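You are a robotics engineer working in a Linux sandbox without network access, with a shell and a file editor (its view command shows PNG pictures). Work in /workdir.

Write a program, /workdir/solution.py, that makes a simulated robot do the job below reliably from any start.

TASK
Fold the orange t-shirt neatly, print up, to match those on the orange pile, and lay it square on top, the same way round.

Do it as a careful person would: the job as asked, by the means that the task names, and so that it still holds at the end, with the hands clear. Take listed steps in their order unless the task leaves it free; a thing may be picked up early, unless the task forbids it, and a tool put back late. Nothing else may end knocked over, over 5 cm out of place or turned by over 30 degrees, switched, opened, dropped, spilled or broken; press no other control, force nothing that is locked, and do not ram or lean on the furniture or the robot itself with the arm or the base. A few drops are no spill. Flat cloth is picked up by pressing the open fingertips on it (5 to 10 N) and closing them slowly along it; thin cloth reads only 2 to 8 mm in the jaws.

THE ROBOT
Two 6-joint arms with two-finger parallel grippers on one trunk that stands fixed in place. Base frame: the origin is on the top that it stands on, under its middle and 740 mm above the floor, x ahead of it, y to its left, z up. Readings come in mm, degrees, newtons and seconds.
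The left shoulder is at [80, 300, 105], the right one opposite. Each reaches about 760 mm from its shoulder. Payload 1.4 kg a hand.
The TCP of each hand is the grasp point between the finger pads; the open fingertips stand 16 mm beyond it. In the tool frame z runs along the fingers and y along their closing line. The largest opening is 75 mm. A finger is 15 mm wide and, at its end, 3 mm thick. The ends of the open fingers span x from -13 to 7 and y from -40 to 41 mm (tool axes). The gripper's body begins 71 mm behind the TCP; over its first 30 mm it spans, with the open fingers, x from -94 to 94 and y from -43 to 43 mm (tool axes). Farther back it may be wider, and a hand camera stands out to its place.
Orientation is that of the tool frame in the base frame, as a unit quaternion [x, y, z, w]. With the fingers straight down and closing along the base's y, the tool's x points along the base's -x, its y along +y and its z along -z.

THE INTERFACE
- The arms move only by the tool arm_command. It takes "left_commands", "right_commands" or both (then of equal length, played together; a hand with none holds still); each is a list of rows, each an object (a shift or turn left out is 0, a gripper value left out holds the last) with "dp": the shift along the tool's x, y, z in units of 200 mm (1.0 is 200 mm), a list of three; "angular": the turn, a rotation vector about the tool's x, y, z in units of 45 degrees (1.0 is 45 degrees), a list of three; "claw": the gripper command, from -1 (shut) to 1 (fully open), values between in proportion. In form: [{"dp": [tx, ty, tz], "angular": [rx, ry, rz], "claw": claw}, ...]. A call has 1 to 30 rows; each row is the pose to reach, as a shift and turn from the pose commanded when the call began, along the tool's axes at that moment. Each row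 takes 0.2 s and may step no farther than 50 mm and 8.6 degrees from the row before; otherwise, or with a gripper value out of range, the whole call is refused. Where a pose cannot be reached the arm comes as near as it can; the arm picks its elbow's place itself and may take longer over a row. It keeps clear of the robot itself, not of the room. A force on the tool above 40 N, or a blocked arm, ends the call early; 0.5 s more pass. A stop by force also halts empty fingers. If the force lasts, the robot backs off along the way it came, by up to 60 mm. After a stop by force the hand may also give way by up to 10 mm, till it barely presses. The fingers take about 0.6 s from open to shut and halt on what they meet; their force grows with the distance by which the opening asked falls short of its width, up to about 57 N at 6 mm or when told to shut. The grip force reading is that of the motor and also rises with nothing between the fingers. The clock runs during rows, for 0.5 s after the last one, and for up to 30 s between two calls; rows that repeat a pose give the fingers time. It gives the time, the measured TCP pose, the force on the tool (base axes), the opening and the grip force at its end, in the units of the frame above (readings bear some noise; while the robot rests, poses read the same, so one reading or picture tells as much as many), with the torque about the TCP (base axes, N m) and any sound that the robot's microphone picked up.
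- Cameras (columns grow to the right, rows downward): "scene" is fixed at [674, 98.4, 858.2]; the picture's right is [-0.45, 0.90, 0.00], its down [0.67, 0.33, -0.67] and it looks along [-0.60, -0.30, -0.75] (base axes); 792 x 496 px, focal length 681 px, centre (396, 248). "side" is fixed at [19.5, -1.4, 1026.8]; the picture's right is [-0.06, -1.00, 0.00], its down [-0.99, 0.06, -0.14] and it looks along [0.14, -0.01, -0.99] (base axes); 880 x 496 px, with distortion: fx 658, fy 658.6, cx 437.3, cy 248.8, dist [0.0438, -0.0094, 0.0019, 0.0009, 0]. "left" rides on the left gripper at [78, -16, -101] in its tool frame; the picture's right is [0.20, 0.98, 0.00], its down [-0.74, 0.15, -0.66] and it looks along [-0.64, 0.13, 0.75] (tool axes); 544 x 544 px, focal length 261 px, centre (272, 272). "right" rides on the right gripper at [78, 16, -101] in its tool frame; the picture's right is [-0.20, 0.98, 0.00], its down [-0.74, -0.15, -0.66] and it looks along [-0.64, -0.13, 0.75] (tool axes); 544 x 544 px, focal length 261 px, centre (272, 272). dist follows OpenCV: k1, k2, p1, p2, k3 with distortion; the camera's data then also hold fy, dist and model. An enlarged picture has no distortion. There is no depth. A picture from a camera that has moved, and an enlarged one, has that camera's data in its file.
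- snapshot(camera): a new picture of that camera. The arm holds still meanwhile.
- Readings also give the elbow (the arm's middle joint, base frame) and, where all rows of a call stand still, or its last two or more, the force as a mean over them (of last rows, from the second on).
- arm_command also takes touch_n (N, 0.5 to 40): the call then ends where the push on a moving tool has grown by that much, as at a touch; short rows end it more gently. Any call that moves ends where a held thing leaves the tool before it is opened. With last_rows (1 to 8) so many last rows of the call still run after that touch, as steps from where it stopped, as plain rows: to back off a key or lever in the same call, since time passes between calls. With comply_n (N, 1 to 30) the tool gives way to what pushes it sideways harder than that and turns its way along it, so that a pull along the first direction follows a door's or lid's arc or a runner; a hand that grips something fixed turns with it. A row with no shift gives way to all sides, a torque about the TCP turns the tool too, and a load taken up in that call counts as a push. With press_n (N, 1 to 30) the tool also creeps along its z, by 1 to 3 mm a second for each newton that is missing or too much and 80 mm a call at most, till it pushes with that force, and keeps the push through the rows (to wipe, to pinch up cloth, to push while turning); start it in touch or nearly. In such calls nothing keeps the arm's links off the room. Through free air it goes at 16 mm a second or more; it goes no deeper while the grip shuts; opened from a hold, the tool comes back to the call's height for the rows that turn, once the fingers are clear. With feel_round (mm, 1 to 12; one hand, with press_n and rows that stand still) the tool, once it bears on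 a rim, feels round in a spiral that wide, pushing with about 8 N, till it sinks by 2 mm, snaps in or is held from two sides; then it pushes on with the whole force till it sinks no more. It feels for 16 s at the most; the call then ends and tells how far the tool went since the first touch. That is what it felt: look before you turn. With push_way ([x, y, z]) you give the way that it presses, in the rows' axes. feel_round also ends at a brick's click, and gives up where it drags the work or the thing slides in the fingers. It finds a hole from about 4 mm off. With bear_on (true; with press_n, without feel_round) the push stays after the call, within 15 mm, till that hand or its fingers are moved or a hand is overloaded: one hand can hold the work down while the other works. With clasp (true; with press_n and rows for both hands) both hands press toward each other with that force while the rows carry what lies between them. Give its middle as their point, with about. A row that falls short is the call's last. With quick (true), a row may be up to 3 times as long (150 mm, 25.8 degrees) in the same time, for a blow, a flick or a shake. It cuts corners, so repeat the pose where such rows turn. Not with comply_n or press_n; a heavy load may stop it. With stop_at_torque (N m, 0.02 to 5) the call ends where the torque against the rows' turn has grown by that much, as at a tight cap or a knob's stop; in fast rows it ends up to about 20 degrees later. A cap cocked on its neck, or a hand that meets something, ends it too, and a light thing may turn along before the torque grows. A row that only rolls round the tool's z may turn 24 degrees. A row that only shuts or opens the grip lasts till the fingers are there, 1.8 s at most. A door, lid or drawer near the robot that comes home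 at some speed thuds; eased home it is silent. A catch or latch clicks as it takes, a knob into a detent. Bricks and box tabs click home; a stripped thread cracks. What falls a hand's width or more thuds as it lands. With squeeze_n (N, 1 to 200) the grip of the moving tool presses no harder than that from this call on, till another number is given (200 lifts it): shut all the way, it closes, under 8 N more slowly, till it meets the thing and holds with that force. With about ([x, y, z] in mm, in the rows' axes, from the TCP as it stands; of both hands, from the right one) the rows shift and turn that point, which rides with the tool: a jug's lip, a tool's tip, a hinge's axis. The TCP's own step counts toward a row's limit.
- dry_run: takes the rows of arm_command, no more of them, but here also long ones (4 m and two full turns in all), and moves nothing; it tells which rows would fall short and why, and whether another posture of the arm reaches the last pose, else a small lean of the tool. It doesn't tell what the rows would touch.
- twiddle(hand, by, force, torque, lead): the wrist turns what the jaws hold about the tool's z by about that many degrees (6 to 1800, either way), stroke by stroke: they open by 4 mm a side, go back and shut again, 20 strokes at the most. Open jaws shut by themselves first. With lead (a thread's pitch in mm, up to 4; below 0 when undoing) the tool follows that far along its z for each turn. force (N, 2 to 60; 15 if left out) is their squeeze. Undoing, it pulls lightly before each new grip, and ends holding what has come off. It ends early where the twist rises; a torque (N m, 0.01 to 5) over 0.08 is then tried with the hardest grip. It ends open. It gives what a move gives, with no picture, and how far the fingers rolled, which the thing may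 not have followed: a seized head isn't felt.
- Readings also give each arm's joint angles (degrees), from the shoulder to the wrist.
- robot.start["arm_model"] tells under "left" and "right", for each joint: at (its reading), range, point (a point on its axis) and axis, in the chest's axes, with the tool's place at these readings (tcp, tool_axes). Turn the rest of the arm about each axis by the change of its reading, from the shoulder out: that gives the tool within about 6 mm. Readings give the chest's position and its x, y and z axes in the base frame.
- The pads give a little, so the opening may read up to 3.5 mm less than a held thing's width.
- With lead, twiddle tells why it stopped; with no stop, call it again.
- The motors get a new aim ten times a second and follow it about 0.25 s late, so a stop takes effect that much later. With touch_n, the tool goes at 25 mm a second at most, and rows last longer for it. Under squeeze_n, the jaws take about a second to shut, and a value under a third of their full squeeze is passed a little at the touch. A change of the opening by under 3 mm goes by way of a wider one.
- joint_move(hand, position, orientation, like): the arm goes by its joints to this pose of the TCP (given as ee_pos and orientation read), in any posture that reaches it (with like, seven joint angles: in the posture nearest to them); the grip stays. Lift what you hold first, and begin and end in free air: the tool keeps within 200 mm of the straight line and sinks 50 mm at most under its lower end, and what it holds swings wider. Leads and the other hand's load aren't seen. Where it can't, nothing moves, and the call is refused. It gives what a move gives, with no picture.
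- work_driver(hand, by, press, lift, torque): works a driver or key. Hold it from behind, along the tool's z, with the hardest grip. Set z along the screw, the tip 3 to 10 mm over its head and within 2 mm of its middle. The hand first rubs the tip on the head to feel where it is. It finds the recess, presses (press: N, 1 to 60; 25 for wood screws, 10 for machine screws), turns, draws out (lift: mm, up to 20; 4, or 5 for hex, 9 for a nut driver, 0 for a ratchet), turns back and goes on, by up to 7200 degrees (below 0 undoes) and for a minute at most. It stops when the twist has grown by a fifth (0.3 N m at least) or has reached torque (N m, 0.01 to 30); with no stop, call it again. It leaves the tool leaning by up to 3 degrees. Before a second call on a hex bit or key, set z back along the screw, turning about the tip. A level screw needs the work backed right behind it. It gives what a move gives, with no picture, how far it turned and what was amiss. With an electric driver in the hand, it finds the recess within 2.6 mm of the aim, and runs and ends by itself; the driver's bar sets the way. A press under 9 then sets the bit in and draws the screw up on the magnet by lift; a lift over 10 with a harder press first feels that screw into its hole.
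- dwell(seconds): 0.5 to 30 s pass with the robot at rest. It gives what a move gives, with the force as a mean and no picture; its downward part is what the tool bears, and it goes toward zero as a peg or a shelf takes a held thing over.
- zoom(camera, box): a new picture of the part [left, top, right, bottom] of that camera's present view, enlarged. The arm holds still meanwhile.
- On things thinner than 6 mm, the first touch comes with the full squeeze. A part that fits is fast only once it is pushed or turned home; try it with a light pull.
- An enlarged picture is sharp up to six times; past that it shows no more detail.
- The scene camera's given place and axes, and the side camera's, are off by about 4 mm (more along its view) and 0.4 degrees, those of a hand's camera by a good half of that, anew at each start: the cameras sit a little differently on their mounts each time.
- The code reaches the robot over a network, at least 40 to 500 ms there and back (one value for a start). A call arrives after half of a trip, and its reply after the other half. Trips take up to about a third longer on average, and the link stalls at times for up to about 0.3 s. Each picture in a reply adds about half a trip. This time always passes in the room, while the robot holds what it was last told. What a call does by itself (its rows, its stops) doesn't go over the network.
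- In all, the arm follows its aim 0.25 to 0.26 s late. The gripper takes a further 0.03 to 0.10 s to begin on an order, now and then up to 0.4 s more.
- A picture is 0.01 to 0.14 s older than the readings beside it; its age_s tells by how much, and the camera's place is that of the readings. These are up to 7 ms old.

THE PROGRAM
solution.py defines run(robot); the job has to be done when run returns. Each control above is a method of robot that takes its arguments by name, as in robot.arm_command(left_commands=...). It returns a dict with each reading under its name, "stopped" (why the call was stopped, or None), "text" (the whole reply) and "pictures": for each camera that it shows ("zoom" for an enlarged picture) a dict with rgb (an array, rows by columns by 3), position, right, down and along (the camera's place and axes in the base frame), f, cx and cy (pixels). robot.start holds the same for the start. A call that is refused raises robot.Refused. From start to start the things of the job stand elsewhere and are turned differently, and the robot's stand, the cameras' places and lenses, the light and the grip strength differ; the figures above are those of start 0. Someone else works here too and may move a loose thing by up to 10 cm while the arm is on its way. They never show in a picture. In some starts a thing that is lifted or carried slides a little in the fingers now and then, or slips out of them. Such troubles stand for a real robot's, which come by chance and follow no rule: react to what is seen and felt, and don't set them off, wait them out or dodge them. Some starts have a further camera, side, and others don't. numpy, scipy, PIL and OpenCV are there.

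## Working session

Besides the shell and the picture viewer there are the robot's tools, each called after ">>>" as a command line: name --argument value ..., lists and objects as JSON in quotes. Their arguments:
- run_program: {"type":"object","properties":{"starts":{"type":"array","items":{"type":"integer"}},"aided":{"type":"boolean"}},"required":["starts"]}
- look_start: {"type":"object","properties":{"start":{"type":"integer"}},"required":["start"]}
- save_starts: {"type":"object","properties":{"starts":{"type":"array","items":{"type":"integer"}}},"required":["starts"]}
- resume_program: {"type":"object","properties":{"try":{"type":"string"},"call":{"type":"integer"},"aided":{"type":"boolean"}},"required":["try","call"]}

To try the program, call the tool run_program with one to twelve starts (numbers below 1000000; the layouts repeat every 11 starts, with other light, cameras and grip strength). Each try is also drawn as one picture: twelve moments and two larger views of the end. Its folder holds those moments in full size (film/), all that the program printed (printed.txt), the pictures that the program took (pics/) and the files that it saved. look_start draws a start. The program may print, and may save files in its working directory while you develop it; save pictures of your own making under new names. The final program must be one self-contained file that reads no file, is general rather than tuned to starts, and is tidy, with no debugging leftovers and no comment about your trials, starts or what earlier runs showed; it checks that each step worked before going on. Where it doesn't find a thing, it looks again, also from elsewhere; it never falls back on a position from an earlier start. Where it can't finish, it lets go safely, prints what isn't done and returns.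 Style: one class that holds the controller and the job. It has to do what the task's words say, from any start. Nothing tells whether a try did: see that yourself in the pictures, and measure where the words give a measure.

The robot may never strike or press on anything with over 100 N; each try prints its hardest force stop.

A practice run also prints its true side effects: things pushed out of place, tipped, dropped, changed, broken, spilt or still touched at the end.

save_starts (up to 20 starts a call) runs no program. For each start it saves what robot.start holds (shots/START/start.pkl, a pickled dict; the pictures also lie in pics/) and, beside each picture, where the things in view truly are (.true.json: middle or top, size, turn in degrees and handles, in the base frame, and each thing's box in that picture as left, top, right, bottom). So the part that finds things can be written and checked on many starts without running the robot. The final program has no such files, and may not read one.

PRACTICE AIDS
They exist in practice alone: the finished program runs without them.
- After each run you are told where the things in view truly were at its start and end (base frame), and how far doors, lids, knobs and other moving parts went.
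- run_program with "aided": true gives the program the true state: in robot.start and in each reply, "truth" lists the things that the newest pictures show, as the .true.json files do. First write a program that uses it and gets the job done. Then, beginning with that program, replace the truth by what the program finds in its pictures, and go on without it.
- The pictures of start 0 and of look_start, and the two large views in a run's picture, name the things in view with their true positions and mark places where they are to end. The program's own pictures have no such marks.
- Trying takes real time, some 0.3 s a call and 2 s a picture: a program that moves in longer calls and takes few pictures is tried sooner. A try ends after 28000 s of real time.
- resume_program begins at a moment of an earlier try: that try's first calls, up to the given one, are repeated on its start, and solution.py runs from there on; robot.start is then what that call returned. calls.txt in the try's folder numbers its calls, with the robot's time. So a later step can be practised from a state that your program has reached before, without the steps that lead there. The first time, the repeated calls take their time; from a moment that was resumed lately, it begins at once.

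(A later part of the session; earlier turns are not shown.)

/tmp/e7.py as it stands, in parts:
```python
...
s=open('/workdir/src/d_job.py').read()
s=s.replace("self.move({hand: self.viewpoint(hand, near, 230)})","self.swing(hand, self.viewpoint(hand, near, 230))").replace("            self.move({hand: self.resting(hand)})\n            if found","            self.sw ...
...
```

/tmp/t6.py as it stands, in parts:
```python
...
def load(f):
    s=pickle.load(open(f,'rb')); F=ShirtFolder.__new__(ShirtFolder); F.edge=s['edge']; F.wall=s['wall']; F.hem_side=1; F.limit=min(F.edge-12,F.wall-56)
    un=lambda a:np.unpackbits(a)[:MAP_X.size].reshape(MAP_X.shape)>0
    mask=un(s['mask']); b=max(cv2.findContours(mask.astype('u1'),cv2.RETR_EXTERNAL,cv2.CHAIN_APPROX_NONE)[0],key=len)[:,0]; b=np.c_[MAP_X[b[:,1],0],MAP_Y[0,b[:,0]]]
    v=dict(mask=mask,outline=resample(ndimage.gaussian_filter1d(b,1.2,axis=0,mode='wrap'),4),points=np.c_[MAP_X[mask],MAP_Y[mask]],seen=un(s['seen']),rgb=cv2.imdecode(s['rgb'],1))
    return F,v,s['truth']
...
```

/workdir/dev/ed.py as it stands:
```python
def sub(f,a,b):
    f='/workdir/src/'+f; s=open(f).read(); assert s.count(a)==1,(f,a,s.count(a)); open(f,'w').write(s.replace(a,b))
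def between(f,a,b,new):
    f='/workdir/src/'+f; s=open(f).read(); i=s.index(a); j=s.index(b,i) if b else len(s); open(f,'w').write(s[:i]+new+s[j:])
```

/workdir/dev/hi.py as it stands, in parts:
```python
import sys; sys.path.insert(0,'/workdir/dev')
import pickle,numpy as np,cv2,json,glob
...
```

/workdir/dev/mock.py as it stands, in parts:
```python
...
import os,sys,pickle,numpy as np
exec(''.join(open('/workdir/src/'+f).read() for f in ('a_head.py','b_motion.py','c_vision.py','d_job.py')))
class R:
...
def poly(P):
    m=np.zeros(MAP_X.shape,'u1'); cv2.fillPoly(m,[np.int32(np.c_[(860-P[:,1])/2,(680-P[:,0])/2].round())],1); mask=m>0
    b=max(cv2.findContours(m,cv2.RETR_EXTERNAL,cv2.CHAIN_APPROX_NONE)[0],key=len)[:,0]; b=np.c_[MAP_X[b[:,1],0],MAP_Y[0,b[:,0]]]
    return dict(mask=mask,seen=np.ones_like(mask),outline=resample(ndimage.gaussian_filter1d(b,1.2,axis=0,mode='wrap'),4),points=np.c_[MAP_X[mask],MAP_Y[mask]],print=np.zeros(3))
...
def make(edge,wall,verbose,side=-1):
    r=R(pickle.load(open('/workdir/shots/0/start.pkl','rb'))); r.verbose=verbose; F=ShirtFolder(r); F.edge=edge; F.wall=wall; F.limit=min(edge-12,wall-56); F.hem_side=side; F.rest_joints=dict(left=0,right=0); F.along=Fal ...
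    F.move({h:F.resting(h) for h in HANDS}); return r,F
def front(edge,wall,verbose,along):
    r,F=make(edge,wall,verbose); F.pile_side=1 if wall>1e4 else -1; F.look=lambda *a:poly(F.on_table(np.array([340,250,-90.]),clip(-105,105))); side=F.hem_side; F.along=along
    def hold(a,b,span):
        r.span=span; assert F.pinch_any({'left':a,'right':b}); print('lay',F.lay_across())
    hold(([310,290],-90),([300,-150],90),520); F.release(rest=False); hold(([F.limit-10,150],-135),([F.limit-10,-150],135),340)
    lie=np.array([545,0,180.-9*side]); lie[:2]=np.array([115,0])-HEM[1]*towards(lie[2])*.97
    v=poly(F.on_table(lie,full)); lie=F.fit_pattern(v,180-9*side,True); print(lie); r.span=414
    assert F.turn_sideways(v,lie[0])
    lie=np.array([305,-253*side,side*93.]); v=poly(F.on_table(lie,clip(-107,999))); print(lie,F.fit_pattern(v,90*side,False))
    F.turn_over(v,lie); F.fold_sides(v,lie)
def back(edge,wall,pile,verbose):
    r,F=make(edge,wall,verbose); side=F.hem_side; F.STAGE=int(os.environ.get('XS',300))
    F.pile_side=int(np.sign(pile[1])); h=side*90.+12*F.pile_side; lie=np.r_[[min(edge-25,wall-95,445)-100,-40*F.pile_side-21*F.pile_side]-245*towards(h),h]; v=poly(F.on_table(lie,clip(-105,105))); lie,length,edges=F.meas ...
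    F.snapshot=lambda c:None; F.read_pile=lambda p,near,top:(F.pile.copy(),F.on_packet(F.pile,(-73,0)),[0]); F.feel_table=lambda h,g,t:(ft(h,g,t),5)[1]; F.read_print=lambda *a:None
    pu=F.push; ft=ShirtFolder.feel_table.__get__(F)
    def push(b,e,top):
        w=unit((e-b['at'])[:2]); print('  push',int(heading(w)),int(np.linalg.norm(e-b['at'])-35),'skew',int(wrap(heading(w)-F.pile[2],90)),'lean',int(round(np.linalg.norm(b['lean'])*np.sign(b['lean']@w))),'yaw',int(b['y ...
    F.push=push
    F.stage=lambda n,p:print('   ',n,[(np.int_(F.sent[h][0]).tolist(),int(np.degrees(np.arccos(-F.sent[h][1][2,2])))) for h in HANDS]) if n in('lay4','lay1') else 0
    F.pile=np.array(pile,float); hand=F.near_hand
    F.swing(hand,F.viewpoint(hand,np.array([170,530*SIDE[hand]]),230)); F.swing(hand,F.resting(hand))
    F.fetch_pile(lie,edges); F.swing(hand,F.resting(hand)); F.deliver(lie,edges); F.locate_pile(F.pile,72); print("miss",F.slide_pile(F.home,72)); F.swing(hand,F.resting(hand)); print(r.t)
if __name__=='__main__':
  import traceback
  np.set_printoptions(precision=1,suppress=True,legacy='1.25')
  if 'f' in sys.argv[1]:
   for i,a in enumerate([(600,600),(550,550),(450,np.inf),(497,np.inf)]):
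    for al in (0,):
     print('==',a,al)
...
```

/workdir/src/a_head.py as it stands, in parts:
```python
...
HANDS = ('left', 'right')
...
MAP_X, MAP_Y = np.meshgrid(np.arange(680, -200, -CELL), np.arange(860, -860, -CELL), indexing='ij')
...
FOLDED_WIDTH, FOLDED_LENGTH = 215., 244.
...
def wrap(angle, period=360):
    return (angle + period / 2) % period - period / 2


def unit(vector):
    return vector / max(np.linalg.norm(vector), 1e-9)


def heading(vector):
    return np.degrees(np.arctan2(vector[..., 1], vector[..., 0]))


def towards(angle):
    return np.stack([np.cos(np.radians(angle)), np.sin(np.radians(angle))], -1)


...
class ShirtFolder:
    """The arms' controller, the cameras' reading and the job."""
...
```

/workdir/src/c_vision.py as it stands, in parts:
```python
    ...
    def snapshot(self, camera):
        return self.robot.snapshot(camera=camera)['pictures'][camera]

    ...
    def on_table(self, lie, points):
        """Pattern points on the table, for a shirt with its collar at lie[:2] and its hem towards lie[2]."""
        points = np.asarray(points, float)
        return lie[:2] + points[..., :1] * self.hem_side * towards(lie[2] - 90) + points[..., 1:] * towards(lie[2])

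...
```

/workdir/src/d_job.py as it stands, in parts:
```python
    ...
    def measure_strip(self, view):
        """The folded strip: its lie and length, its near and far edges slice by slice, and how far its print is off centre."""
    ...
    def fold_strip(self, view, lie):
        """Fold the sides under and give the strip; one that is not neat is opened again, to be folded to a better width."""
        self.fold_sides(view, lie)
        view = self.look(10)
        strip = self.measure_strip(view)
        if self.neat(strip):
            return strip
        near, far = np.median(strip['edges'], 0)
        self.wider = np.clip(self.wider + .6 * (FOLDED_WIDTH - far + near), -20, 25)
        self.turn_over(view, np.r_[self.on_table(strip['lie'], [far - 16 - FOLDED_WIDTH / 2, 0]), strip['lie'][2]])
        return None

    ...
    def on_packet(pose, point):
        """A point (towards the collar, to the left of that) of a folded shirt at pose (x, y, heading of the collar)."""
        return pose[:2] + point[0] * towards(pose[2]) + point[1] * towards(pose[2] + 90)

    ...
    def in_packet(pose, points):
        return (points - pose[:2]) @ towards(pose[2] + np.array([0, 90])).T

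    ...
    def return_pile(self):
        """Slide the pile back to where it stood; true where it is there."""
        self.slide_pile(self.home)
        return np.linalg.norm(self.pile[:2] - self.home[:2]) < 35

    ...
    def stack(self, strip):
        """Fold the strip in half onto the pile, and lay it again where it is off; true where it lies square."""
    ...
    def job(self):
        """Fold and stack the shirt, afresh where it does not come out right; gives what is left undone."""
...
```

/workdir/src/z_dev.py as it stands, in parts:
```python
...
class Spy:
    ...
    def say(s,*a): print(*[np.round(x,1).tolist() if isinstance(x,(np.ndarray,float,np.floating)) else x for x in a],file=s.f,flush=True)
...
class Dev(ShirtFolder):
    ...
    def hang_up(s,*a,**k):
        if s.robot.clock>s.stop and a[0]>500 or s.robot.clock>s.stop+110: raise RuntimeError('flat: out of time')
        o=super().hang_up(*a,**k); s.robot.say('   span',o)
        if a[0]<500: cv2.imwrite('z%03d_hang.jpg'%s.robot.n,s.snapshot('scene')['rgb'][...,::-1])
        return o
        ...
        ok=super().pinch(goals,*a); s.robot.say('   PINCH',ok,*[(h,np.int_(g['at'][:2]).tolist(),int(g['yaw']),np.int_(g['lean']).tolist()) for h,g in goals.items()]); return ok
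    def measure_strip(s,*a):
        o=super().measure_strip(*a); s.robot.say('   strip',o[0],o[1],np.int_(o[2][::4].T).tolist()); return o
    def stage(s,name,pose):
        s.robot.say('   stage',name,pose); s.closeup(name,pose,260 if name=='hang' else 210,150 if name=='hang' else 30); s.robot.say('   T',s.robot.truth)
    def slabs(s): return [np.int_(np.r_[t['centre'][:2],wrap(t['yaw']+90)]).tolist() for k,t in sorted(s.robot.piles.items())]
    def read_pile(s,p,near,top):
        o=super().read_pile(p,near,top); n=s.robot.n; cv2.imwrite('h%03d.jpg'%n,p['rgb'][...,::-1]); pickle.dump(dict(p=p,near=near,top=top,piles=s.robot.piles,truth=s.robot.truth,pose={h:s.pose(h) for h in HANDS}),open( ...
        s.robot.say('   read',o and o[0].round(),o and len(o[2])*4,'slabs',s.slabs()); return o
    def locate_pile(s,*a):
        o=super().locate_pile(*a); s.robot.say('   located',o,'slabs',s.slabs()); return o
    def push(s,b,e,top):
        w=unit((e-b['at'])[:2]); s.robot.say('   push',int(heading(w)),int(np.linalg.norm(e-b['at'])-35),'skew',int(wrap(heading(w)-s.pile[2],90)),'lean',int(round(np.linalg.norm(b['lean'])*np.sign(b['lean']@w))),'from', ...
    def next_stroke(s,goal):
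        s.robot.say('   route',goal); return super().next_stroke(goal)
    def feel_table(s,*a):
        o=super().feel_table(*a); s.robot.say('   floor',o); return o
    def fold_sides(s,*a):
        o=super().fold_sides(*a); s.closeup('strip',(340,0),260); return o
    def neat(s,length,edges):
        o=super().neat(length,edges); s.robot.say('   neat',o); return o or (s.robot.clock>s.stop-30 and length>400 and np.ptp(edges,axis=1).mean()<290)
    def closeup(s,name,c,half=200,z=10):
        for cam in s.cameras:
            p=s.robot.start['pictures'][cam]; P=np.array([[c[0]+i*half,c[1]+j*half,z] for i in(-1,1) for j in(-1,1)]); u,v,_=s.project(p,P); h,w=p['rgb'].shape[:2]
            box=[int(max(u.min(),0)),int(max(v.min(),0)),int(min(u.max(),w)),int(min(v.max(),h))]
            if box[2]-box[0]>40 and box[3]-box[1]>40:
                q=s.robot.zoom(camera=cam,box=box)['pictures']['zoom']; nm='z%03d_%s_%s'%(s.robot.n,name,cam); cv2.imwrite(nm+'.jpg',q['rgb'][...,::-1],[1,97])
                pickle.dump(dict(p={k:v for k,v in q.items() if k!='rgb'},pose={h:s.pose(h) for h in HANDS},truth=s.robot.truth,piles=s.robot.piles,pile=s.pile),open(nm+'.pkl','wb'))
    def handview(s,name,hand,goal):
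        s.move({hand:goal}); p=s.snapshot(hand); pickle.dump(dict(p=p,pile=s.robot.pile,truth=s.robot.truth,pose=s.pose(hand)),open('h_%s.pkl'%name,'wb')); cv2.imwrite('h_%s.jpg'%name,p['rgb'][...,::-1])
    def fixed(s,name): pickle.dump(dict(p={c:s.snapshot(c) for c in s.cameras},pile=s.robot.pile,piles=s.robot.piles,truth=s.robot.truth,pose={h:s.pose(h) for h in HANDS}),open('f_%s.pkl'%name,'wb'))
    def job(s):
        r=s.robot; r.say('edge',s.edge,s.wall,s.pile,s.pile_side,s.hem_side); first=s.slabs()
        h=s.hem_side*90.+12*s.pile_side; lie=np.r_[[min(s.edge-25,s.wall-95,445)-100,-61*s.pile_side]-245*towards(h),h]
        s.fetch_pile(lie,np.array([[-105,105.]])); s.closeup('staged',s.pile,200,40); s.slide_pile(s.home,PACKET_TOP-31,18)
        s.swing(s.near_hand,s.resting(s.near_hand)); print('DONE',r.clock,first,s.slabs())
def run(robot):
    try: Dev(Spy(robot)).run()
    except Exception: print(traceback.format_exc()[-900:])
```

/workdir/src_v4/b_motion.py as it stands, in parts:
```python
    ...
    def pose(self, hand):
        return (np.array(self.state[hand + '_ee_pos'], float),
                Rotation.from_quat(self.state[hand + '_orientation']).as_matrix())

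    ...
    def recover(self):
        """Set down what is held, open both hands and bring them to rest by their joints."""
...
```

```bash
cd /workdir; cp -r src src_v5; cat > /tmp/e6.py <<'EOF'
import sys; sys.path.insert(0,'/workdir/dev')
from ed import *
sub('d_job.py',"""        self.wider = np.clip(self.wider + .6 * (FOLDED_WIDTH - far + near), -20, 25)
""","""        if abs(far - near - FOLDED_WIDTH) < 60:
            self.wider = np.clip(self.wider + .6 * (FOLDED_WIDTH - far + near), -20, 25)
""")
between('z_dev.py',"    def measure_strip(s,*a):","    def closeup(s","""    def measure_strip(s,*a):
        o=super().measure_strip(*a); s.robot.say('   strip',o['lie'],o['length'],'off',float(o['off']),'w',np.ptp(o['edges'],axis=1).mean(),np.int_(o['edges'][::4].T).tolist()); return o
    def stage(s,name,pose):
        if name in('lay4','lay1'): s.closeup(name,pose,210,50); s.robot.say('   T',s.robot.truth)
    def note(s,*a):
        s.closeup('laid',s.pile,190,50); s.robot.say('   NOTE',*a); s.robot.say('   T',s.robot.truth); s.robot.say('   slabs',s.slabs(),'believed',s.pile)
    def slabs(s): return [np.int_(np.r_[t['centre'][:2],wrap(t['yaw']+90)]).tolist() for k,t in sorted(s.robot.piles.items())]
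    def read_print(s,p,near,top):
        o=super().read_print(p,near,top); n=s.robot.n; cv2.imwrite('h%03d.jpg'%n,p['rgb'][...,::-1]); pickle.dump(dict(p=p,near=near,top=top,piles=s.robot.piles,truth=s.robot.truth,pose={h:s.pose(h) for h in HANDS}),open('h%03d.pkl'%n,'wb'))
        s.robot.say('   read',o[0],o[1],o[2] is not None and len(o[2])*4); return o
    def locate_pile(s,*a):
        o=super().locate_pile(*a); s.robot.say('   located',s.pile,'slabs',s.slabs()); return o
    def push(s,b,e):
        w=unit((e-b['at'])[:2]); s.robot.say('   push',int(heading(w)),int(np.linalg.norm(e-b['at'])-35),'skew',int(wrap(heading(w)-s.pile[2],90)),'lean',int(round(np.linalg.norm(b['lean'])*np.sign(b['lean']@w))),'from',s.pile); super().push(b,e)
    def next_stroke(s,goal):
        s.robot.say('   route',goal); return super().next_stroke(goal)
    def feel_table(s,*a):
        o=super().feel_table(*a); s.robot.say('   floor',o); return o
    def fold_sides(s,*a):
        s.robot.say('   FOLD wider',float(s.wider)); o=super().fold_sides(*a); s.closeup('strip',(340,0),260); s.folds+=1; return o
    folds=0
    def neat(s,t):
        o=super().neat(t); s.robot.say('   neat',o); return o or ((s.folds>1 or s.robot.clock>s.t0+s.stop) and t['length']>400 and np.ptp(t['edges'],axis=1).mean()<270)
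    def attempt(s,step,*a):
        try: return step(*a)
        except (RuntimeError,s.robot.Refused) as e:
            s.robot.say('   TROUBLE',step.__name__,str(e)[:200]); print('Trouble %.0f:'%s.robot.clock,step.__name__,str(e)[:100]); s.recover()
    TRIES=1
    RELAY=10
""")
between('z_dev.py',"    def handview(s",None,"""    def job(s):
        s.t0=s.robot.start['clock']; o=super().job(); s.closeup('end',s.pile,190,50); print('t',s.robot.clock); return o
    def find_pile(s):
        o=super().find_pile(); s.robot.say('edge',s.edge,s.wall,s.pile,s.pile_side,s.hem_side); return o
def run(robot):
    spy=Spy(robot)
    if 'left' not in (robot.start.get('pictures') or {}) or 'scene' not in robot.start['pictures']:
        spy.start=dict(robot.start); spy.start['pictures']={c:spy.snapshot(camera=c)['pictures'][c] for c in('side','scene','left','right')}
    try: Dev(spy).run()
    except TimeoutError: print('out of time')
    except Exception: print(traceback.format_exc()[-700:])
""")
sub('z_dev.py',"if s.robot.clock>s.stop and a[0]>500 or s.robot.clock>s.stop+110: raise RuntimeError('flat: out of time')","if s.robot.clock>s.t0+s.stop and a[0]>500 or s.robot.clock>s.t0+s.stop+150: raise TimeoutError")
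between('../dev/mock.py',"def back(edge","if __name__","""def back(edge,wall,pile,verbose):
    r,F=make(edge,wall,verbose); side=F.hem_side; T=dict(pile=np.array(pile,float),err=np.array([14,-18,4.]),top=None)
    F.pile_side=int(np.sign(pile[1])); h=side*90.+12*F.pile_side; lie=np.r_[[min(edge-25,wall-95,445)-100,-40*F.pile_side-21*F.pile_side]-245*towards(h),h]; v=poly(F.on_table(lie,clip(-105,105)))
    F.find_flask=lambda v:F.on_table(lie,[4,195]); F.look=lambda *a:v; strip=F.measure_strip(v)
    F.snapshot=lambda c:None; F.feel_table=lambda h,g:(ft(h,g),5)[1]
    def rp(p,near,top):
        P=T['pile'] if T['top'] is None else np.r_[F.on_packet(T['pile'],T['top']),T['pile'][2]+T['top'][2]]
        return F.on_packet(P,(-73,0)),P[2],F.on_packet(P,np.array(list(product((-122,0,122),(-107,107)))).T[...,None])
    F.read_print=rp
    pu=F.push; ft=ShirtFolder.feel_table.__get__(F); lp=F.lay_on_pile
    def push(b,e):
        w=unit((e-b['at'])[:2]); d=np.linalg.norm(e-b['at'])-35; print('  push',int(heading(w)),int(d),'skew',int(wrap(heading(w)-F.pile[2],90)),'lean',int(round(np.linalg.norm(b['lean'])*np.sign(b['lean']@w))),'yaw',int(b['yaw']),'from',F.pile); pu(b,e); T['pile'][:2]+=d*w
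    def lay(begin,grips,target,height):
        o=lp(begin,grips,target,height); P=target+T['err']; T['top']=np.r_[F.in_packet(T['pile'],P[:2]),P[2]-T['pile'][2]]; return o
    F.push=push; F.lay_on_pile=lay; F.note=print
    F.pile=np.array(pile,float); hand=F.near_hand
    print(F.find_pile(),F.hem_side); print('stack',F.stack(strip)); print('back',F.return_pile(),T['pile'],r.t)
""")
EOF
python3 /tmp/e6.py; sed -i 's/F.along=False//; s/; F.along=along//' dev/mock.py; time python3 dev/mock.py b 2>&1 | cut -c1-220
```

```text
== 0 (450, inf, (205, 520, 180))
Traceback (most recent call last):
  File "/workdir/dev/mock.py", line 89, in <module>
    try: back(*a,str(i) in sys.argv[2:])
         ~~~~^^^^^^^^^^^^^^^^^^^^^^^^^^^
  File "/workdir/dev/mock.py", line 76, in back
    print(F.find_pile(),F.hem_side); print('stack',F.stack(strip)); print('back',F.return_pile(),T['pile'],r.t)
          ~~~~~~~~~~~^^
  File "<string>", line 987, in find_pile
  File "<string>", line 987, in <genexpr>
  File "<string>", line 454, in top_view
TypeError: 'NoneType' object is not subscriptable
real	0m0.849s
user	0m0.703s
sys	0m0.129s
```

```bash
cd /workdir; python3 - <<'EOF'
import sys; sys.path.insert(0,'/workdir/dev')
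from ed import *
sub('../dev/mock.py',"F.snapshot=lambda c:None;","F.snapshot=lambda c:None; F.top_view=lambda p,h:(MAP_Y*pile[1]>0,); ")
EOF
time python3 dev/mock.py b 2>&1 | cut -c1-220
```

```text
== 0 (450, inf, (205, 520, 180))
True -1
  push 0 84 skew 0 lean 5 yaw 180 from [205. 520. 180.]
  push -82 186 skew 7 lean 5 yaw 90 from [289.3 520.  180. ]
laid [-14.  18.   4.] [-14.3  21.9] 28.18930926812905 25.680899879300583
laid [-1.9 -0.6  0.6] [-1.9  3.3] 4.020715313861814 2.9566954001545196
stack True
  push 97 186 skew 7 lean 5 yaw -90 from [312. 335. 180.]
  push 172 83 skew -7 lean 0 yaw 0 from [289.3 520.  180. ]
back True [206.3 530.2 180. ] 194.59999999999997
== 1 (550, 550, (106, -549, 30))
True -1
  push 29 150 skew 0 lean 5 yaw -150 from [ 106. -549.   30.]
  push 43 131 skew 13 lean 5 yaw -150 from [ 236. -474.   30.]
laid [  3.1 -22.6   4. ] [  2.8 -18.5] 24.797257264520283 30.210446095752697
  travel 19 gap 51@19 low 63 bad [1, 0] ([190, -345, 131], 62) ([277, -518, 135], 25) 
laid [ 0.7 -6.8  0.6] [ 0.7 -2.8] 3.492858567946101 7.583998135823514
stack True
  push -129 158 skew 20 lean -20 yaw 29 from [ 330.8 -382.4   30. ]
  push -157 131 skew -7 lean 0 yaw 29 from [ 231.  -505.6   30. ]
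back True [ 109.5 -557.2   30. ] 195.39999999999998
== 2 (600, 600, (123, -561, 3))
True -1
  push 9 180 skew 6 lean 5 yaw -177 from [ 123. -561.    3.]
  push 86 190 skew -7 lean 0 yaw -87 from [ 300.4 -529.7    3. ]
laid [ 13.  -18.7   4. ] [ 12.8 -14.7] 20.91683500938393 26.363895861202238
laid [ 2.2 -6.2  0.6] [ 2.2 -2.2] 3.252214453076448 7.001934797552985
stack True
  push -101 119 skew -14 lean 5 yaw 92 from [ 313.6 -340.     3. ]
  push -100 97 skew -13 lean 5 yaw 93 from [ 290.9 -457.2    3. ]
  push -177 149 skew 0 lean 0 yaw 2 from [ 272.2 -553.2    3. ]
back True [ 123. -561.    3.] 228.00000000000009
== 3 (600, 600, (192, -582, -13))
True -1
  push 63 155 skew -14 lean 5 yaw -103 from [ 192. -582.  -13.]
  push 70 127 skew -7 lean 5 yaw -103 from [ 262.8 -443.1  -13. ]
laid [ 17.7 -14.4   4. ] [ 17.4 -10.3] 24.46960320857346 24.816285700588946
laid [ 2.9 -5.6  0.6] [ 2.9 -1.5] 3.949944494725216 6.35413150640347
stack True
  push -109 155 skew -6 lean 5 yaw 76 from [ 306.5 -323.   -13. ]
  push -117 128 skew -14 lean 5 yaw 76 from [ 253.3 -469.   -13. ]
back True [ 195.  -583.5  -13. ] 201.00000000000006
== 4 (497, inf, (271, 509, 182))
True -1
  push -81 183 skew 7 lean 5 yaw 91 from [271. 509. 182.]
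laid [-13.4  18.5   4. ] [-13.6  22.4] 28.666937108307735 26.141812511440975
laid [-1.8 -0.6  0.6] [-1.8  3.4] 4.092359489888651 2.8615454517230376
stack True
  push 99 183 skew 7 lean 5 yaw -87 from [299.7 328.  182. ]
back True [271. 509. 182.] 145.79999999999995
== 5 (600, 600, (187, -554, 31))
True -1
  push 52 123 skew 21 lean 5 yaw -149 from [ 187. -554.   31.]
  push 44 100 skew 13 lean 5 yaw -148 from [ 263.  -456.7   31. ]
laid [  2.7 -22.6   4. ] [  2.4 -18.6] 24.84834445777915 30.261533289011563
laid [ 0.7 -6.8  0.6] [ 0.6 -2.8] 3.500521646934871 7.591661214812229
stack True
  push -127 123 skew 21 lean -5 yaw 31 from [ 334.4 -385.3   31. ]
  push -135 101 skew 13 lean 5 yaw 30 from [ 258.7 -482.3   31. ]
back True [ 187. -554.   31.] 177.0
== 6 (600, 600, (207, -536, 16))
True -1
  push 22 143 skew 6 lean 5 yaw -164 from [ 207. -536.   16.]
  push 99 116 skew -7 lean 0 yaw -74 from [ 339. -480.   16.]
laid [  8.5 -21.2   4. ] [  8.2 -17.1] 23.370433504728055 28.783622335960526
laid [ 1.5 -6.6  0.6] [ 1.5 -2.6] 3.2788350039773064 7.369974571854789
stack True
  push -102 150 skew -28 lean 5 yaw 106 from [ 320.8 -365.    16. ]
  push -164 85 skew 0 lean -5 yaw 16 from [ 289.5 -512.3   16. ]
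back True [ 207. -536.   16.] 190.4
== 7 (600, 600, (240, -520, -1))
True -1
  push 68 198 skew -21 lean 5 yaw -91 from [ 240. -520.   -1.]
laid [ 14.3 -17.8   4. ] [ 14.  -13.7] 21.091314371451176 25.44221099537414
laid [ 2.4 -6.1  0.6] [ 2.3 -2. ] 3.4432011691568647 6.858668269009408
stack True
  push -112 198 skew -21 lean 5 yaw 88 from [ 314.4 -336.    -1. ]
back True [ 240. -520.   -1.] 142.60000000000005
== 8 (600, 600, (176, -505, 17))
True -1
  push 16 168 skew 0 lean 5 yaw -163 from [ 176. -505.   17.]
  push 99 92 skew -7 lean 5 yaw -73 from [ 337.3 -455.7   17. ]
laid [  8.1 -21.3   4. ] [  7.8 -17.3] 23.515489469853264 28.928678301085736
laid [ 1.5 -6.6  0.6] [ 1.4 -2.6] 3.3005933987460736 7.391732966623416
stack True
  push -100 103 skew -27 lean 5 yaw 107 from [ 321.4 -365.    17. ]
  push -163 131 skew 0 lean -10 yaw 17 from [ 301.6 -466.6   17. ]
back True [ 176. -505.   17.] 190.60000000000002
== 9 (600, 600, (111, -567, -20))
True -1
  push -20 76 skew 0 lean 5 yaw -200 from [ 111. -567.  -20.]
  push 63 156 skew -7 lean 5 yaw -109 from [ 183.  -593.2  -20. ]
  push 63 127 skew -6 lean 5 yaw -110 from [ 253.9 -453.9  -20. ]
laid [ 19.3 -12.1   4. ] [19.  -8.1] 26.091362594255344 26.379771276919524
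laid [ 3.1 -5.3  0.6] [ 3.1 -1.2] 4.19320840257754 6.014657320743547
stack True
  push -117 151 skew -7 lean 5 yaw 69 from [ 312. -340.  -20.]
  push -110 120 skew 0 lean 5 yaw 70 from [ 243.4 -474.5  -20. ]
  push 167 93 skew 7 lean 0 yaw -19 from [ 202.1 -588.   -20. ]
back True [ 111. -567.  -20.] 242.40000000000006
== 10 (600, 600, (180, -536, 30))
True -1
  push 43 118 skew 13 lean 5 yaw -150 from [ 180. -536.   30.]
  push 43 96 skew 13 lean 5 yaw -150 from [ 265.1 -453.8   30. ]
laid [  3.1 -22.6   4. ] [  2.8 -18.5] 24.797257264520255 30.210446095752697
laid [ 0.7 -6.8  0.6] [ 0.7 -2.8] 3.4928585679460724 7.583998135823514
stack True
  push -136 118 skew 13 lean -10 yaw 30 from [ 334.8 -386.5   30. ]
  push -136 96 skew 13 lean 5 yaw 29 from [ 249.7 -468.7   30. ]
back True [ 180. -536.   30.] 182.79999999999995
real	0m45.033s
user	0m43.935s
sys	0m0.914s
```

```bash
cd /workdir; cat > /tmp/t1.py <<'EOF'
import glob,pickle,numpy as np,sys,time
exec(''.join(open('/workdir/src/'+f).read() for f in ('a_head.py','b_motion.py','c_vision.py','d_job.py')))
np.set_printoptions(precision=0,suppress=True,legacy='1.25')
class R: start=pickle.load(open('/workdir/shots/0/start.pkl','rb'))
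F=ShirtFolder(R)
for d in sorted(glob.glob('runs/017_start*')):
    out=[]
    for f in sorted(glob.glob(d+'/h*.pkl')):
        D=pickle.load(open(f,'rb')); F.pose=lambda h:D['pose'][h]; t=time.time()
        fl,c,p=F.read_print(D['p'],np.array(D['near'][:2]),D['top']); T=D['piles'].get(True)
        if fl is None or c is None: out.append(f[-7:-4]+' '+('none' if fl is None else 'nocollar')); continue
        P=np.r_[fl+73*towards(c),c]; q=F.in_packet(P,p)
        out.append('%s %s %.0f'%(f[-7:-4],np.int_(P[:2]-T['centre'][:2]),wrap(c-T['yaw']-90))+' %s'%np.int_(np.r_[q.min(0),q.max(0)]))
    print(d[-2:],' | '.join(out[:5]),'%.2f'%(time.time()-t))
EOF
python3 /tmp/t1.py; python3 dev/mock.py f | grep -v '^  ' | cut -c1-200; cat src/{a_head,b_motion,c_vision,d_job,z_dev}.py > solution.py; python3 -c "import solution"; sed -n 80,102p runs/013_start18/calls.txt | cut -c1-150
```

```text
11 007 [-11  -1] 2 [-113 -107  111   96] | 010 [-6  1] 2 [-114 -109  112  100] | 024 [-8  0] 2 [-115 -106  126   96] | 039 [-2  1] 3 [-115 -109  118   93] | 051 [-5 -1] 3 [-113 -109  109   93] 0.06
12 007 [ 6 16] 3 [-112 -105  116   94] | 010 [ 5 18] 2 [-113 -105  108   95] | 025 [ 0 18] 3 [-114 -105  106   94] 0.05
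13 007 [15 18] -0 [-111 -103  111   97] | 010 [17 13] -0 [-113 -105  111   97] | 025 [ 9 17] -0 [-114 -106  109   96] | 044 [ 2 16] 0 [-115 -105  108   95] | 079 [11 17] -0 [-115 -106  109   95] 0.05
14 007 [  1 -13] -2 [-116 -114  118  104] | 010 [  7 -14] -2 [-117 -113  119   98] 0.05
15 007 none | 010 none | 013 [ -1 -17] 3 [-113 -107  117   97] | 016 [ -4 -16] 2 [-113 -105  116   98] | 031 [-3 -9] 3 [-113 -110  115   96] 0.06
16 007 [ 4 14] -0 [-113 -106  113   96] | 010 [ 6 12] -1 [-115 -107  110   96] | 024 [ 0 18] 0 [-114 -104  108   97] | 038 [ 0 15] 0 [-116 -105  108   94] | 050 [-1 12] -1 [-113 -106  108   95] 0.06
17 007 [-15 -16] 2 [-116 -112  112   95] | 010 [-27 -17] 2 [-118 -110  109   97] | 025 [ -5 -17] 2 [-116 -110  110   93] | 039 [  0 -14] 2 [-115 -109  110   92] | 073 [-10 -20] 1 [-114 -109  111   92] 0.06
18 007 [-22 -28] -1 [-116 -111  110   95] | 010 [-26 -29] -1 [-116 -111  112   97] | 024 [ -9 -27] -3 [-114 -111  112   96] | 038 [  2 -21] -2 [-114 -112  111  180] | 070 none 0.03
19 007 [-12   1] 3 [-115 -106  107   91] | 010 [-19   2] 3 [-115 -105  104   91] | 026 [-12  -6] 3 [-114 -105  104   89] | 039 [-5 -6] 3 [-113 -106  104   90] | 071 [-14  -4] 2 [-116 -106  104   93] 0.06
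20 007 [25 16] 0 [-112 -104  109   98] | 010 [25 12] 0 [-113 -107  110   96] | 024 [20 18] 1 [-116 -107  110   95] | 038 [17 18] 0 [-116 -105  109   95] | 052 [ 9 18] 1 [-132 -105  107  159] 0.05
21 007 [-12 -23] 0 [-119 -115  120   97] | 010 [-15 -25] 0 [-118 -113  114   96] | 024 [  4 -18] -0 [-116 -115  117  103] | 038 [  4 -13] -0 [-116 -113  117   98] | 054 [  6 -12] -0 [-116 -112  115   96] 0.06
== (600, 600) 0
lay False
lay True
(array([569.9,  72.8, 189. ]), -2.7802551686941213, 2.4892733, 2.8172393)
[305. 253. -93.] (array([306.4, 253. , -93.1]), -0.6593636331412006, 2.5377648, 2.1758122)
== (550, 550) 0
lay False
lay True
(array([569.9,  72.7, 189. ]), -2.821244487610181, 2.5390418, 2.795743)
[305. 253. -93.] (array([306.4, 253. , -93.1]), -0.6593636331412006, 2.5377648, 2.3717806)
== (450, inf) 0
lay False
lay True
(array([564.5,  71.6, 189. ]), 2.804198712728907, 2.608338, 4.340761)
[305. 253. -93.] (array([305.5, 253.7, -93.1]), -1.6405403505684473, 2.2275012, 0.0)
== (497, inf) 0
lay False
lay True
(array([565.4,  71.9, 189. ]), 1.9574919567978646, 2.5971918, 4.243176)
[305. 253. -93.] (array([306.3, 253. , -93.1]), -0.8086465988908269, 2.4475398, 2.8743107)
80 167.6 s arm_command
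81 169.8 s arm_command
82 170.1 s dry_run
83 174.4 s arm_command
84 174.7 s snapshot
85 175.1 s snapshot
86 175.6 s dry_run
87 179.4 s arm_command
88 184.5 s arm_command
89 187.8 s arm_command
90 188.8 s arm_command
91 189.7 s arm_command
92 190.7 s arm_command
93 192.6 s arm_command
94 192.8 s snapshot
95 199.1 s arm_command
96 201.1 s arm_command
97 201.3 s dry_run
98 206.2 s arm_command
99 206.4 s snapshot
100 206.8 s snapshot
101 207.2 s zoom
102 207.6 s zoom
```

>>> resume_program --try "013_start18" --call 85 --aided true

```text
start 18: the program ran to its end; ended at 399 s after 120 calls; force stops 1, the hardest at 40 N; side effects: none; picture: runs/018_start18/film.png
truly, at the start (base frame, mm): orange t-shirt middle [207.0, -116.0, 30.0], its own corners (two of the hem, then the upper outer ends) [[134.0, -82.0, 2.0], [191.0, -142.0, 4.0], [180.0, -198.0, 1.0], [169.0, -19.0, 1.0]], the middle of its top edge [301.0, -158.0, 9.0], 18% lying open; folded orange t-shirt middle [248.0, -518.0, 10.0], turned -93.0 degrees; folded orange t-shirt middle [240.0, -520.0, 31.0], turned -91.0 degrees
truly, at the end (base frame, mm): orange t-shirt middle [365.0, 63.0, 8.0], its own corners (two of the hem, then the upper outer ends) [[225.0, -156.0, 2.0], [422.0, -195.0, 6.0], [413.0, 145.0, 1.0], [309.0, 136.0, 1.0]], the middle of its top edge [400.0, 268.0, 2.0], 61% lying open; folded orange t-shirt middle [235.0, -531.0, 31.0], turned -94.0 degrees; folded orange t-shirt middle [247.0, -534.0, 10.0], turned -96.0 degrees
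Trouble 345: stack a move ended early (stopped in row 3 (right hand): the force on the tool passed its limit at 40 N (t
t 398.7
Not done: the shirt does not lie square on the pile.
```

```bash
cd /workdir; cut -c1-250 runs/018_start18/log.txt; ls runs/018_start18
```

```text
#5 job/job 2 t=178/3 l[320, 345, 360] F[-2, -1, -6] w45.1 r[320, -346, 360] F[-2, 2, -6] w45.4 
#10 overlook/swing 19 t=184/9 r[150, -496, 222] F[0, 0, 2] w75.0 
   read [143.8, -545.6] -1.6 42608
#12 find_pile/swing 19 t=189/11 r[321, -342, 360] F[-2, 0, -7] w45.1 
edge 602.0 602.0 [216.8, -547.6, -1.6] -1 -1
   T [[211, -193, 6], [415, -240, 16], [547, 106, 1], [318, 154, 8]] [293, 232, 2] 0.7 28.0
   look make_strip area 131844 print 643
   fit -90 [304.3, 249.4, -95.3] -2.9 8.1 8.5
   FOLD wider 0.0
#16 hover/travel 15 t=194/15 l[409, 191, 82] F[0, 0, 1] w45.1 r[364, -212, 79] F[0, 0, 0] w45.1 
#17 pinch/pinch 15 t=200/30 l[418, 188, 55] F[0, 0, -2] w3.1 r[377, -207, 55] F[0, 0, -2] w3.1 
   PINCH None ('left', [413, 191], -95, [0, 0]) ('right', [371, -210], 84, [0, 0])
#18 hang_up/hang_up 14 t=203/42 l[386, 202, 446] F[2, 0, 6] w2.8 r[385, -201, 439] F[0, -1, -4] w2.8 
#19 hang_up/hang_up 1 t=204/46 l[389, 214, 445] F[0, -1, -2] w2.8 r[385, -217, 444] F[1, 2, 6] w2.8 
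#20 hang_up/hang_up 1 t=205/50 l[385, 229, 450] F[-3, -3, -11] w2.8 r[389, -229, 445] F[0, 3, -3] w3.1 
#21 hang_up/hang_up 4 t=207/56 l[383, 226, 446] F[-2, -2, -8] w2.8 r[386, -223, 447] F[-1, 1, -5] w3.1 
   span 466.2
#23 fold_sides/lay_sideways 28 t=214/80 l[487, 232, 39] F[0, -1, 2] w2.8 r[394, -198, 35] F[0, 1, 2] w2.8 
#24 lay_sideways/release 5 t=216/87 l[497, 236, 83] F[-4, 0, -2] w45.1 r[395, -200, 72] F[0, 1, -2] w44.8 
#26 release/travel 20 t=221/90 l[321, 346, 364] F[2, 0, 5] w45.1 r[322, -346, 354] F[0, 0, -3] w44.8 
   T [[205, -151, 2], [416, -208, 2], [457, 143, 1], [328, 170, 1]] [402, 264, 2] 0.6 28.0
   look fold_strip area 112096 print 1054
   strip [410.6, 272.9, -103.2] 475.0 off 3.2 w 239.9 [[-108, -113, -114, -115, -118, -120, -122, -123, -127, -126, -114], [109, 114, 117, 116, 119, 119, 120, 121, 123, 125, 134]]
   neat False
#32 hover/travel 17 t=227/96 l[500, 216, 84] F[0, 0, 1] w45.1 r[397, -191, 81] F[0, 0, 0] w44.8 
#33 pinch/pinch 16 t=237/135 l[508, 215, 62] F[-3, 2, -1] w3.6 r[410, -185, 53] F[0, 0, -3] w3.9 
   PINCH None ('left', [503, 218], -107, [4, 14]) ('right', [403, -189], 76, [0, 0])
#34 hang_up/hang_up 13 t=240/152 l[395, 204, 447] F[2, 0, -1] w3.6 r[386, -207, 444] F[-1, -2, -8] w3.9 
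#35 hang_up/hang_up 1 t=241/156 l[391, 220, 445] F[-1, -1, -6] w3.6 r[388, -219, 444] F[2, 3, 6] w3.9 
#36 hang_up/hang_up 1 t=242/161 l[392, 229, 447] F[2, -7, 6] w3.6 r[388, -230, 450] F[-3, 5, -8] w3.6 
#37 hang_up/hang_up 4 t=244/168 l[385, 225, 446] F[-3, -2, -9] w3.6 r[388, -222, 442] F[0, 4, -6] w3.9 
   span 467.9
#39 turn_over/lay_sideways 27 t=251/199 l[204, 218, 37] F[3, -3, 1] w3.6 r[202, -217, 37] F[2, 3, 1] w3.6 
#40 lay_sideways/release 5 t=253/207 l[204, 222, 86] F[1, 0, -1] w44.8 r[201, -221, 84] F[1, -1, -2] w45.1 
#42 release/travel 19 t=258/213 l[321, 345, 361] F[0, 0, -6] w44.8 r[322, -347, 362] F[-2, 0, -6] w45.1 
   T [[424, -227, 2], [212, -218, 17], [311, 139, 7], [529, 119, 1]] [285, 231, 3] 0.8 29.0
   look make_strip area 141492 print 0
   fit -90 [280.3, 251.7, -90.6] -14.1 9.1 6.4
#46 hover/travel 15 t=262/218 l[381, 205, 83] F[0, 0, 1] w44.8 r[370, -211, 80] F[0, 0, 0] w45.1 
#47 pinch/pinch 15 t=268/242 l[391, 200, 57] F[0, 0, -3] w3.4 r[385, -203, 56] F[0, 0, -2] w3.1 
   PINCH None ('left', [386, 204], -90, [0, 0]) ('right', [377, -209], 89, [0, 0])
#48 hang_up/hang_up 12 t=271/261 l[387, 205, 436] F[1, 1, 0] w3.4 r[386, -206, 437] F[0, -1, -3] w3.1 
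#49 hang_up/hang_up 1 t=272/267 l[384, 218, 443] F[1, -3, 7] w3.4 r[383, -219, 443] F[1, 2, 7] w3.1 
#50 hang_up/hang_up 1 t=273/274 l[387, 231, 450] F[-3, -2, -9] w3.4 r[386, -231, 450] F[-3, 3, -10] w3.1 
#51 hang_up/hang_up 4 t=275/283 l[386, 232, 442] F[-1, -1, -3] w3.4 r[390, -225, 445] F[-2, 3, -8] w3.1 
   span 470.8
#53 turn_over/lay_sideways 27 t=281/312 l[205, 219, 38] F[3, -2, 0] w3.4 r[200, -220, 37] F[2, 2, 1] w3.1 
#54 lay_sideways/release 5 t=284/320 l[204, 224, 85] F[1, 0, -1] w44.8 r[201, -223, 84] F[0, 0, -2] w44.8 
#56 release/travel 18 t=288/322 l[320, 346, 360] F[-2, -1, -7] w44.8 r[321, -347, 360] F[-1, 0, -5] w44.8 
   T [[235, -233, 5], [454, -215, 6], [522, 140, 1], [330, 131, 12]] [259, 227, 2] 0.7 28.0
   look make_strip area 134992 print 377
   fit -90 [261.1, 241.7, -84.5] 1.1 10.0 5.1
   FOLD wider -14.8
#60 hover/travel 15 t=293/326 l[364, 216, 84] F[0, 0, 0] w44.8 r[398, -201, 83] F[0, 0, 1] w44.8 
#61 pinch/pinch 15 t=298/344 l[377, 211, 57] F[0, 0, -2] w3.4 r[413, -193, 54] F[0, 0, -2] w3.1 
   PINCH None ('left', [371, 216], -84, [0, 0]) ('right', [406, -198], 95, [0, 0])
#62 hang_up/hang_up 13 t=302/359 l[385, 206, 440] F[0, 1, -5] w3.1 r[386, -207, 439] F[0, 0, 0] w2.8 
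#63 hang_up/hang_up 1 t=303/363 l[386, 218, 441] F[1, -3, 6] w3.1 r[384, -221, 442] F[2, 2, 7] w2.8 
#64 hang_up/hang_up 1 t=304/368 l[387, 231, 451] F[-2, -4, -5] w3.1 r[388, -232, 445] F[-2, 4, -7] w2.8 
#65 hang_up/hang_up 4 t=305/378 l[379, 228, 448] F[-3, -2, -5] w3.1 r[380, -230, 455] F[-2, 4, -4] w2.8 
   span 472.0
#67 fold_sides/lay_sideways 28 t=312/415 l[486, 235, 39] F[0, -2, 1] w3.1 r[394, -199, 38] F[0, 3, 2] w2.8 
#68 lay_sideways/release 5 t=314/421 l[498, 239, 85] F[-5, 0, 0] w45.1 r[393, -203, 71] F[0, 1, -2] w44.5 
#70 release/travel 20 t=319/424 l[325, 346, 364] F[2, -1, 6] w45.1 r[322, -346, 355] F[0, 1, -1] w44.5 
   T [[225, -156, 2], [422, -195, 6], [413, 145, 1], [309, 136, 1]] [400, 268, 2] 0.6 32.0
   look fold_strip area 109916 print 1253
   strip [408.4, 275.3, -101.9] 468.0 off 19.9 w 240.4 [[-111, -113, -114, -116, -120, -122, -123, -125, -126, -125], [110, 111, 116, 120, 118, 114, 120, 127, 123, 128]]
   neat False
#75 overlook/swing 20 t=325/431 r[119, -504, 296] F[-1, 0, 3] w74.5 
   read [138.6, -547.0] -2.3 44024
#77 locate_top/swing 15 t=330/434 r[145, -566, 104] F[0, -1, 1] w74.5 
   read [154.3, -536.6] -1.5 30376
   located [227.3, -539.5, -2.3] slabs [[248, -518, -3], [240, -520, -1]]
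   route [312.0, -355.0, -2.3]
   push 66 202 skew -21 lean 5 from [227.3, -539.5, -2.3]
#79 feel_table/swing 4 t=332/436 r[157, -679, 99] F[-1, 8, -2] w74.5 
#80 feel_table/feel_table 5 t=333/437 r[157, -677, 43] F[0, 0, 2] w74.5 
#81 feel_table/feel_table 2 t=335/438 r[157, -679, 22] F[0, 0, 1] w74.5 
#82 feel_table/feel_table 1 t=336/439 r[158, -680, 16] F[1, -3, 5] w74.5 
   floor 0.8
#83 push/push 1 t=336/439 r[158, -680, 23] F[0, 7, -1] w74.5 
#84 push/push 3 t=338/440 r[168, -641, 18] F[1, -7, 0] w74.5 
#85 push/push 3 t=339/441 r[186, -607, 20] F[2, -7, 0] w74.5 
#86 push/push 3 t=341/443 r[203, -571, 25] F[1, -5, 1] w74.5 
#87 push/push 3 t=342/444 r[221, -538, 29] F[0, -5, 2] w74.5 
#88 push/push 3 t=343/446 r[240, -504, 30] F[0, -7, 7] w74.5 
#89 push/push 3 t=345/448 r[258, -475, 28] F[0, 0, 0] w74.5 ['stopped in row 3 (right hand): the force on the tool passed its limit at 40 N (the readings are from after the stop); the commanded pose is now the measured one']
   TROUBLE stack a move ended early (stopped in row 3 (right hand): the force on the tool passed its limit at 40 N (the readings are from after the stop); the commanded pose is now the measured one)
#90 attempt/recover 3 t=346/448 r[257, -476, 28] F[0, 0, 0] w44.5 
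#91 recover/attempt 4 t=348/449 r[260, -479, 194] F[0, 1, -1] w44.5 
#92 attempt/recover 3 t=349/450 l[325, 344, 363] F[0, 0, 0] w45.1 
#93 recover/attempt 1 t=350/450 l[325, 344, 363] F[0, 0, 0] w45.1 
#94 joint_move []
#95 joint_move []
#96 overlook/swing 20 t=358/454 r[132, -505, 298] F[0, -2, 3] w74.5 
   read [202.9, -381.8] 3.8 25428
#98 overlook/swing 6 t=360/456 r[241, -433, 262] F[0, -2, 3] w74.5 
   read [221.4, -375.5] 4.7 41320
#100 locate_top/swing 15 t=364/458 r[246, -386, 106] F[0, -1, 1] w74.5 
   read [226.0, -357.7] 5.0 35892
   located [298.7, -351.7, 4.7] slabs [[307, -347, 3], [298, -343, 6]]
   route [227.3, -539.5, -2.3]
   push -106 200 skew -21 lean 5 from [298.7, -351.7, 4.7]
#102 feel_table/swing 14 t=369/461 r[338, -202, 101] F[-5, -2, -2] w74.5 
#103 feel_table/feel_table 5 t=370/462 r[339, -203, 43] F[0, 1, 2] w74.5 
#104 feel_table/feel_table 2 t=372/463 r[340, -202, 21] F[0, 0, 1] w74.5 
#105 feel_table/feel_table 1 t=372/466 r[343, -201, 19] F[0, 1, 11] w74.5 
   floor 3.6
#106 push/push 1 t=373/470 r[341, -203, 23] F[-3, -1, -2] w74.5 
#107 push/push 3 t=375/474 r[333, -237, 27] F[4, 3, 0] w74.8 
#108 push/push 3 t=376/476 r[323, -276, 27] F[4, 2, 0] w74.8 
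#109 push/push 3 t=378/478 r[309, -314, 26] F[4, 2, 0] w74.5 
#110 push/push 3 t=379/480 r[298, -353, 26] F[4, 2, 0] w74.5 
#111 push/push 3 t=380/481 r[286, -392, 25] F[4, 0, 1] w74.8 
#112 push/push 3 t=382/483 r[275, -430, 25] F[5, 0, 2] w74.5 
#113 push/push 3 t=383/484 r[294, -403, 100] F[1, 0, -1] w74.5 
#114 overlook/swing 30 t=390/487 r[153, -501, 298] F[0, -2, 4] w74.5 
#115 overlook/swing 2 t=391/488 r[138, -504, 298] F[0, -1, 3] w74.5 
   read [137.8, -552.5] -5.9 44084
#117 locate_top/swing 14 t=395/490 r[148, -575, 109] F[0, -1, 0] w74.5 
   read [151.5, -542.7] -5.0 30688
   located [224.1, -550.3, -5.9] slabs [[247, -534, -6], [235, -531, -4]]
   route [227.3, -539.5, -2.3]
#119 slide_pile/swing 12 t=399/492 r[320, -347, 357] F[-1, 0, -7] w44.5 
calls.txt
film
film.png
h011.jpg
h011.pkl
h076.jpg
h076.pkl
h078.jpg
h078.pkl
h097.jpg
h097.pkl
h099.jpg
h099.pkl
h101.jpg
h101.pkl
h116.jpg
h116.pkl
h118.jpg
h118.pkl
log.txt
pics
printed.txt
solution.py
v014_make_strip.pkl
v014_make_strip.png
v030_fold_strip.pkl
v030_fold_strip.png
v044_make_strip.pkl
v044_make_strip.png
v058_make_strip.pkl
v058_make_strip.png
v074_fold_strip.pkl
v074_fold_strip.png
z021_hang.jpg
z027_strip_side.jpg
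z027_strip_side.pkl
z028_strip_scene.jpg
z028_strip_scene.pkl
z037_hang.jpg
z051_hang.jpg
z065_hang.jpg
z071_strip_side.jpg
z071_strip_side.pkl
z072_strip_scene.jpg
z072_strip_scene.pkl
z120_end_side.jpg
z120_end_side.pkl
```

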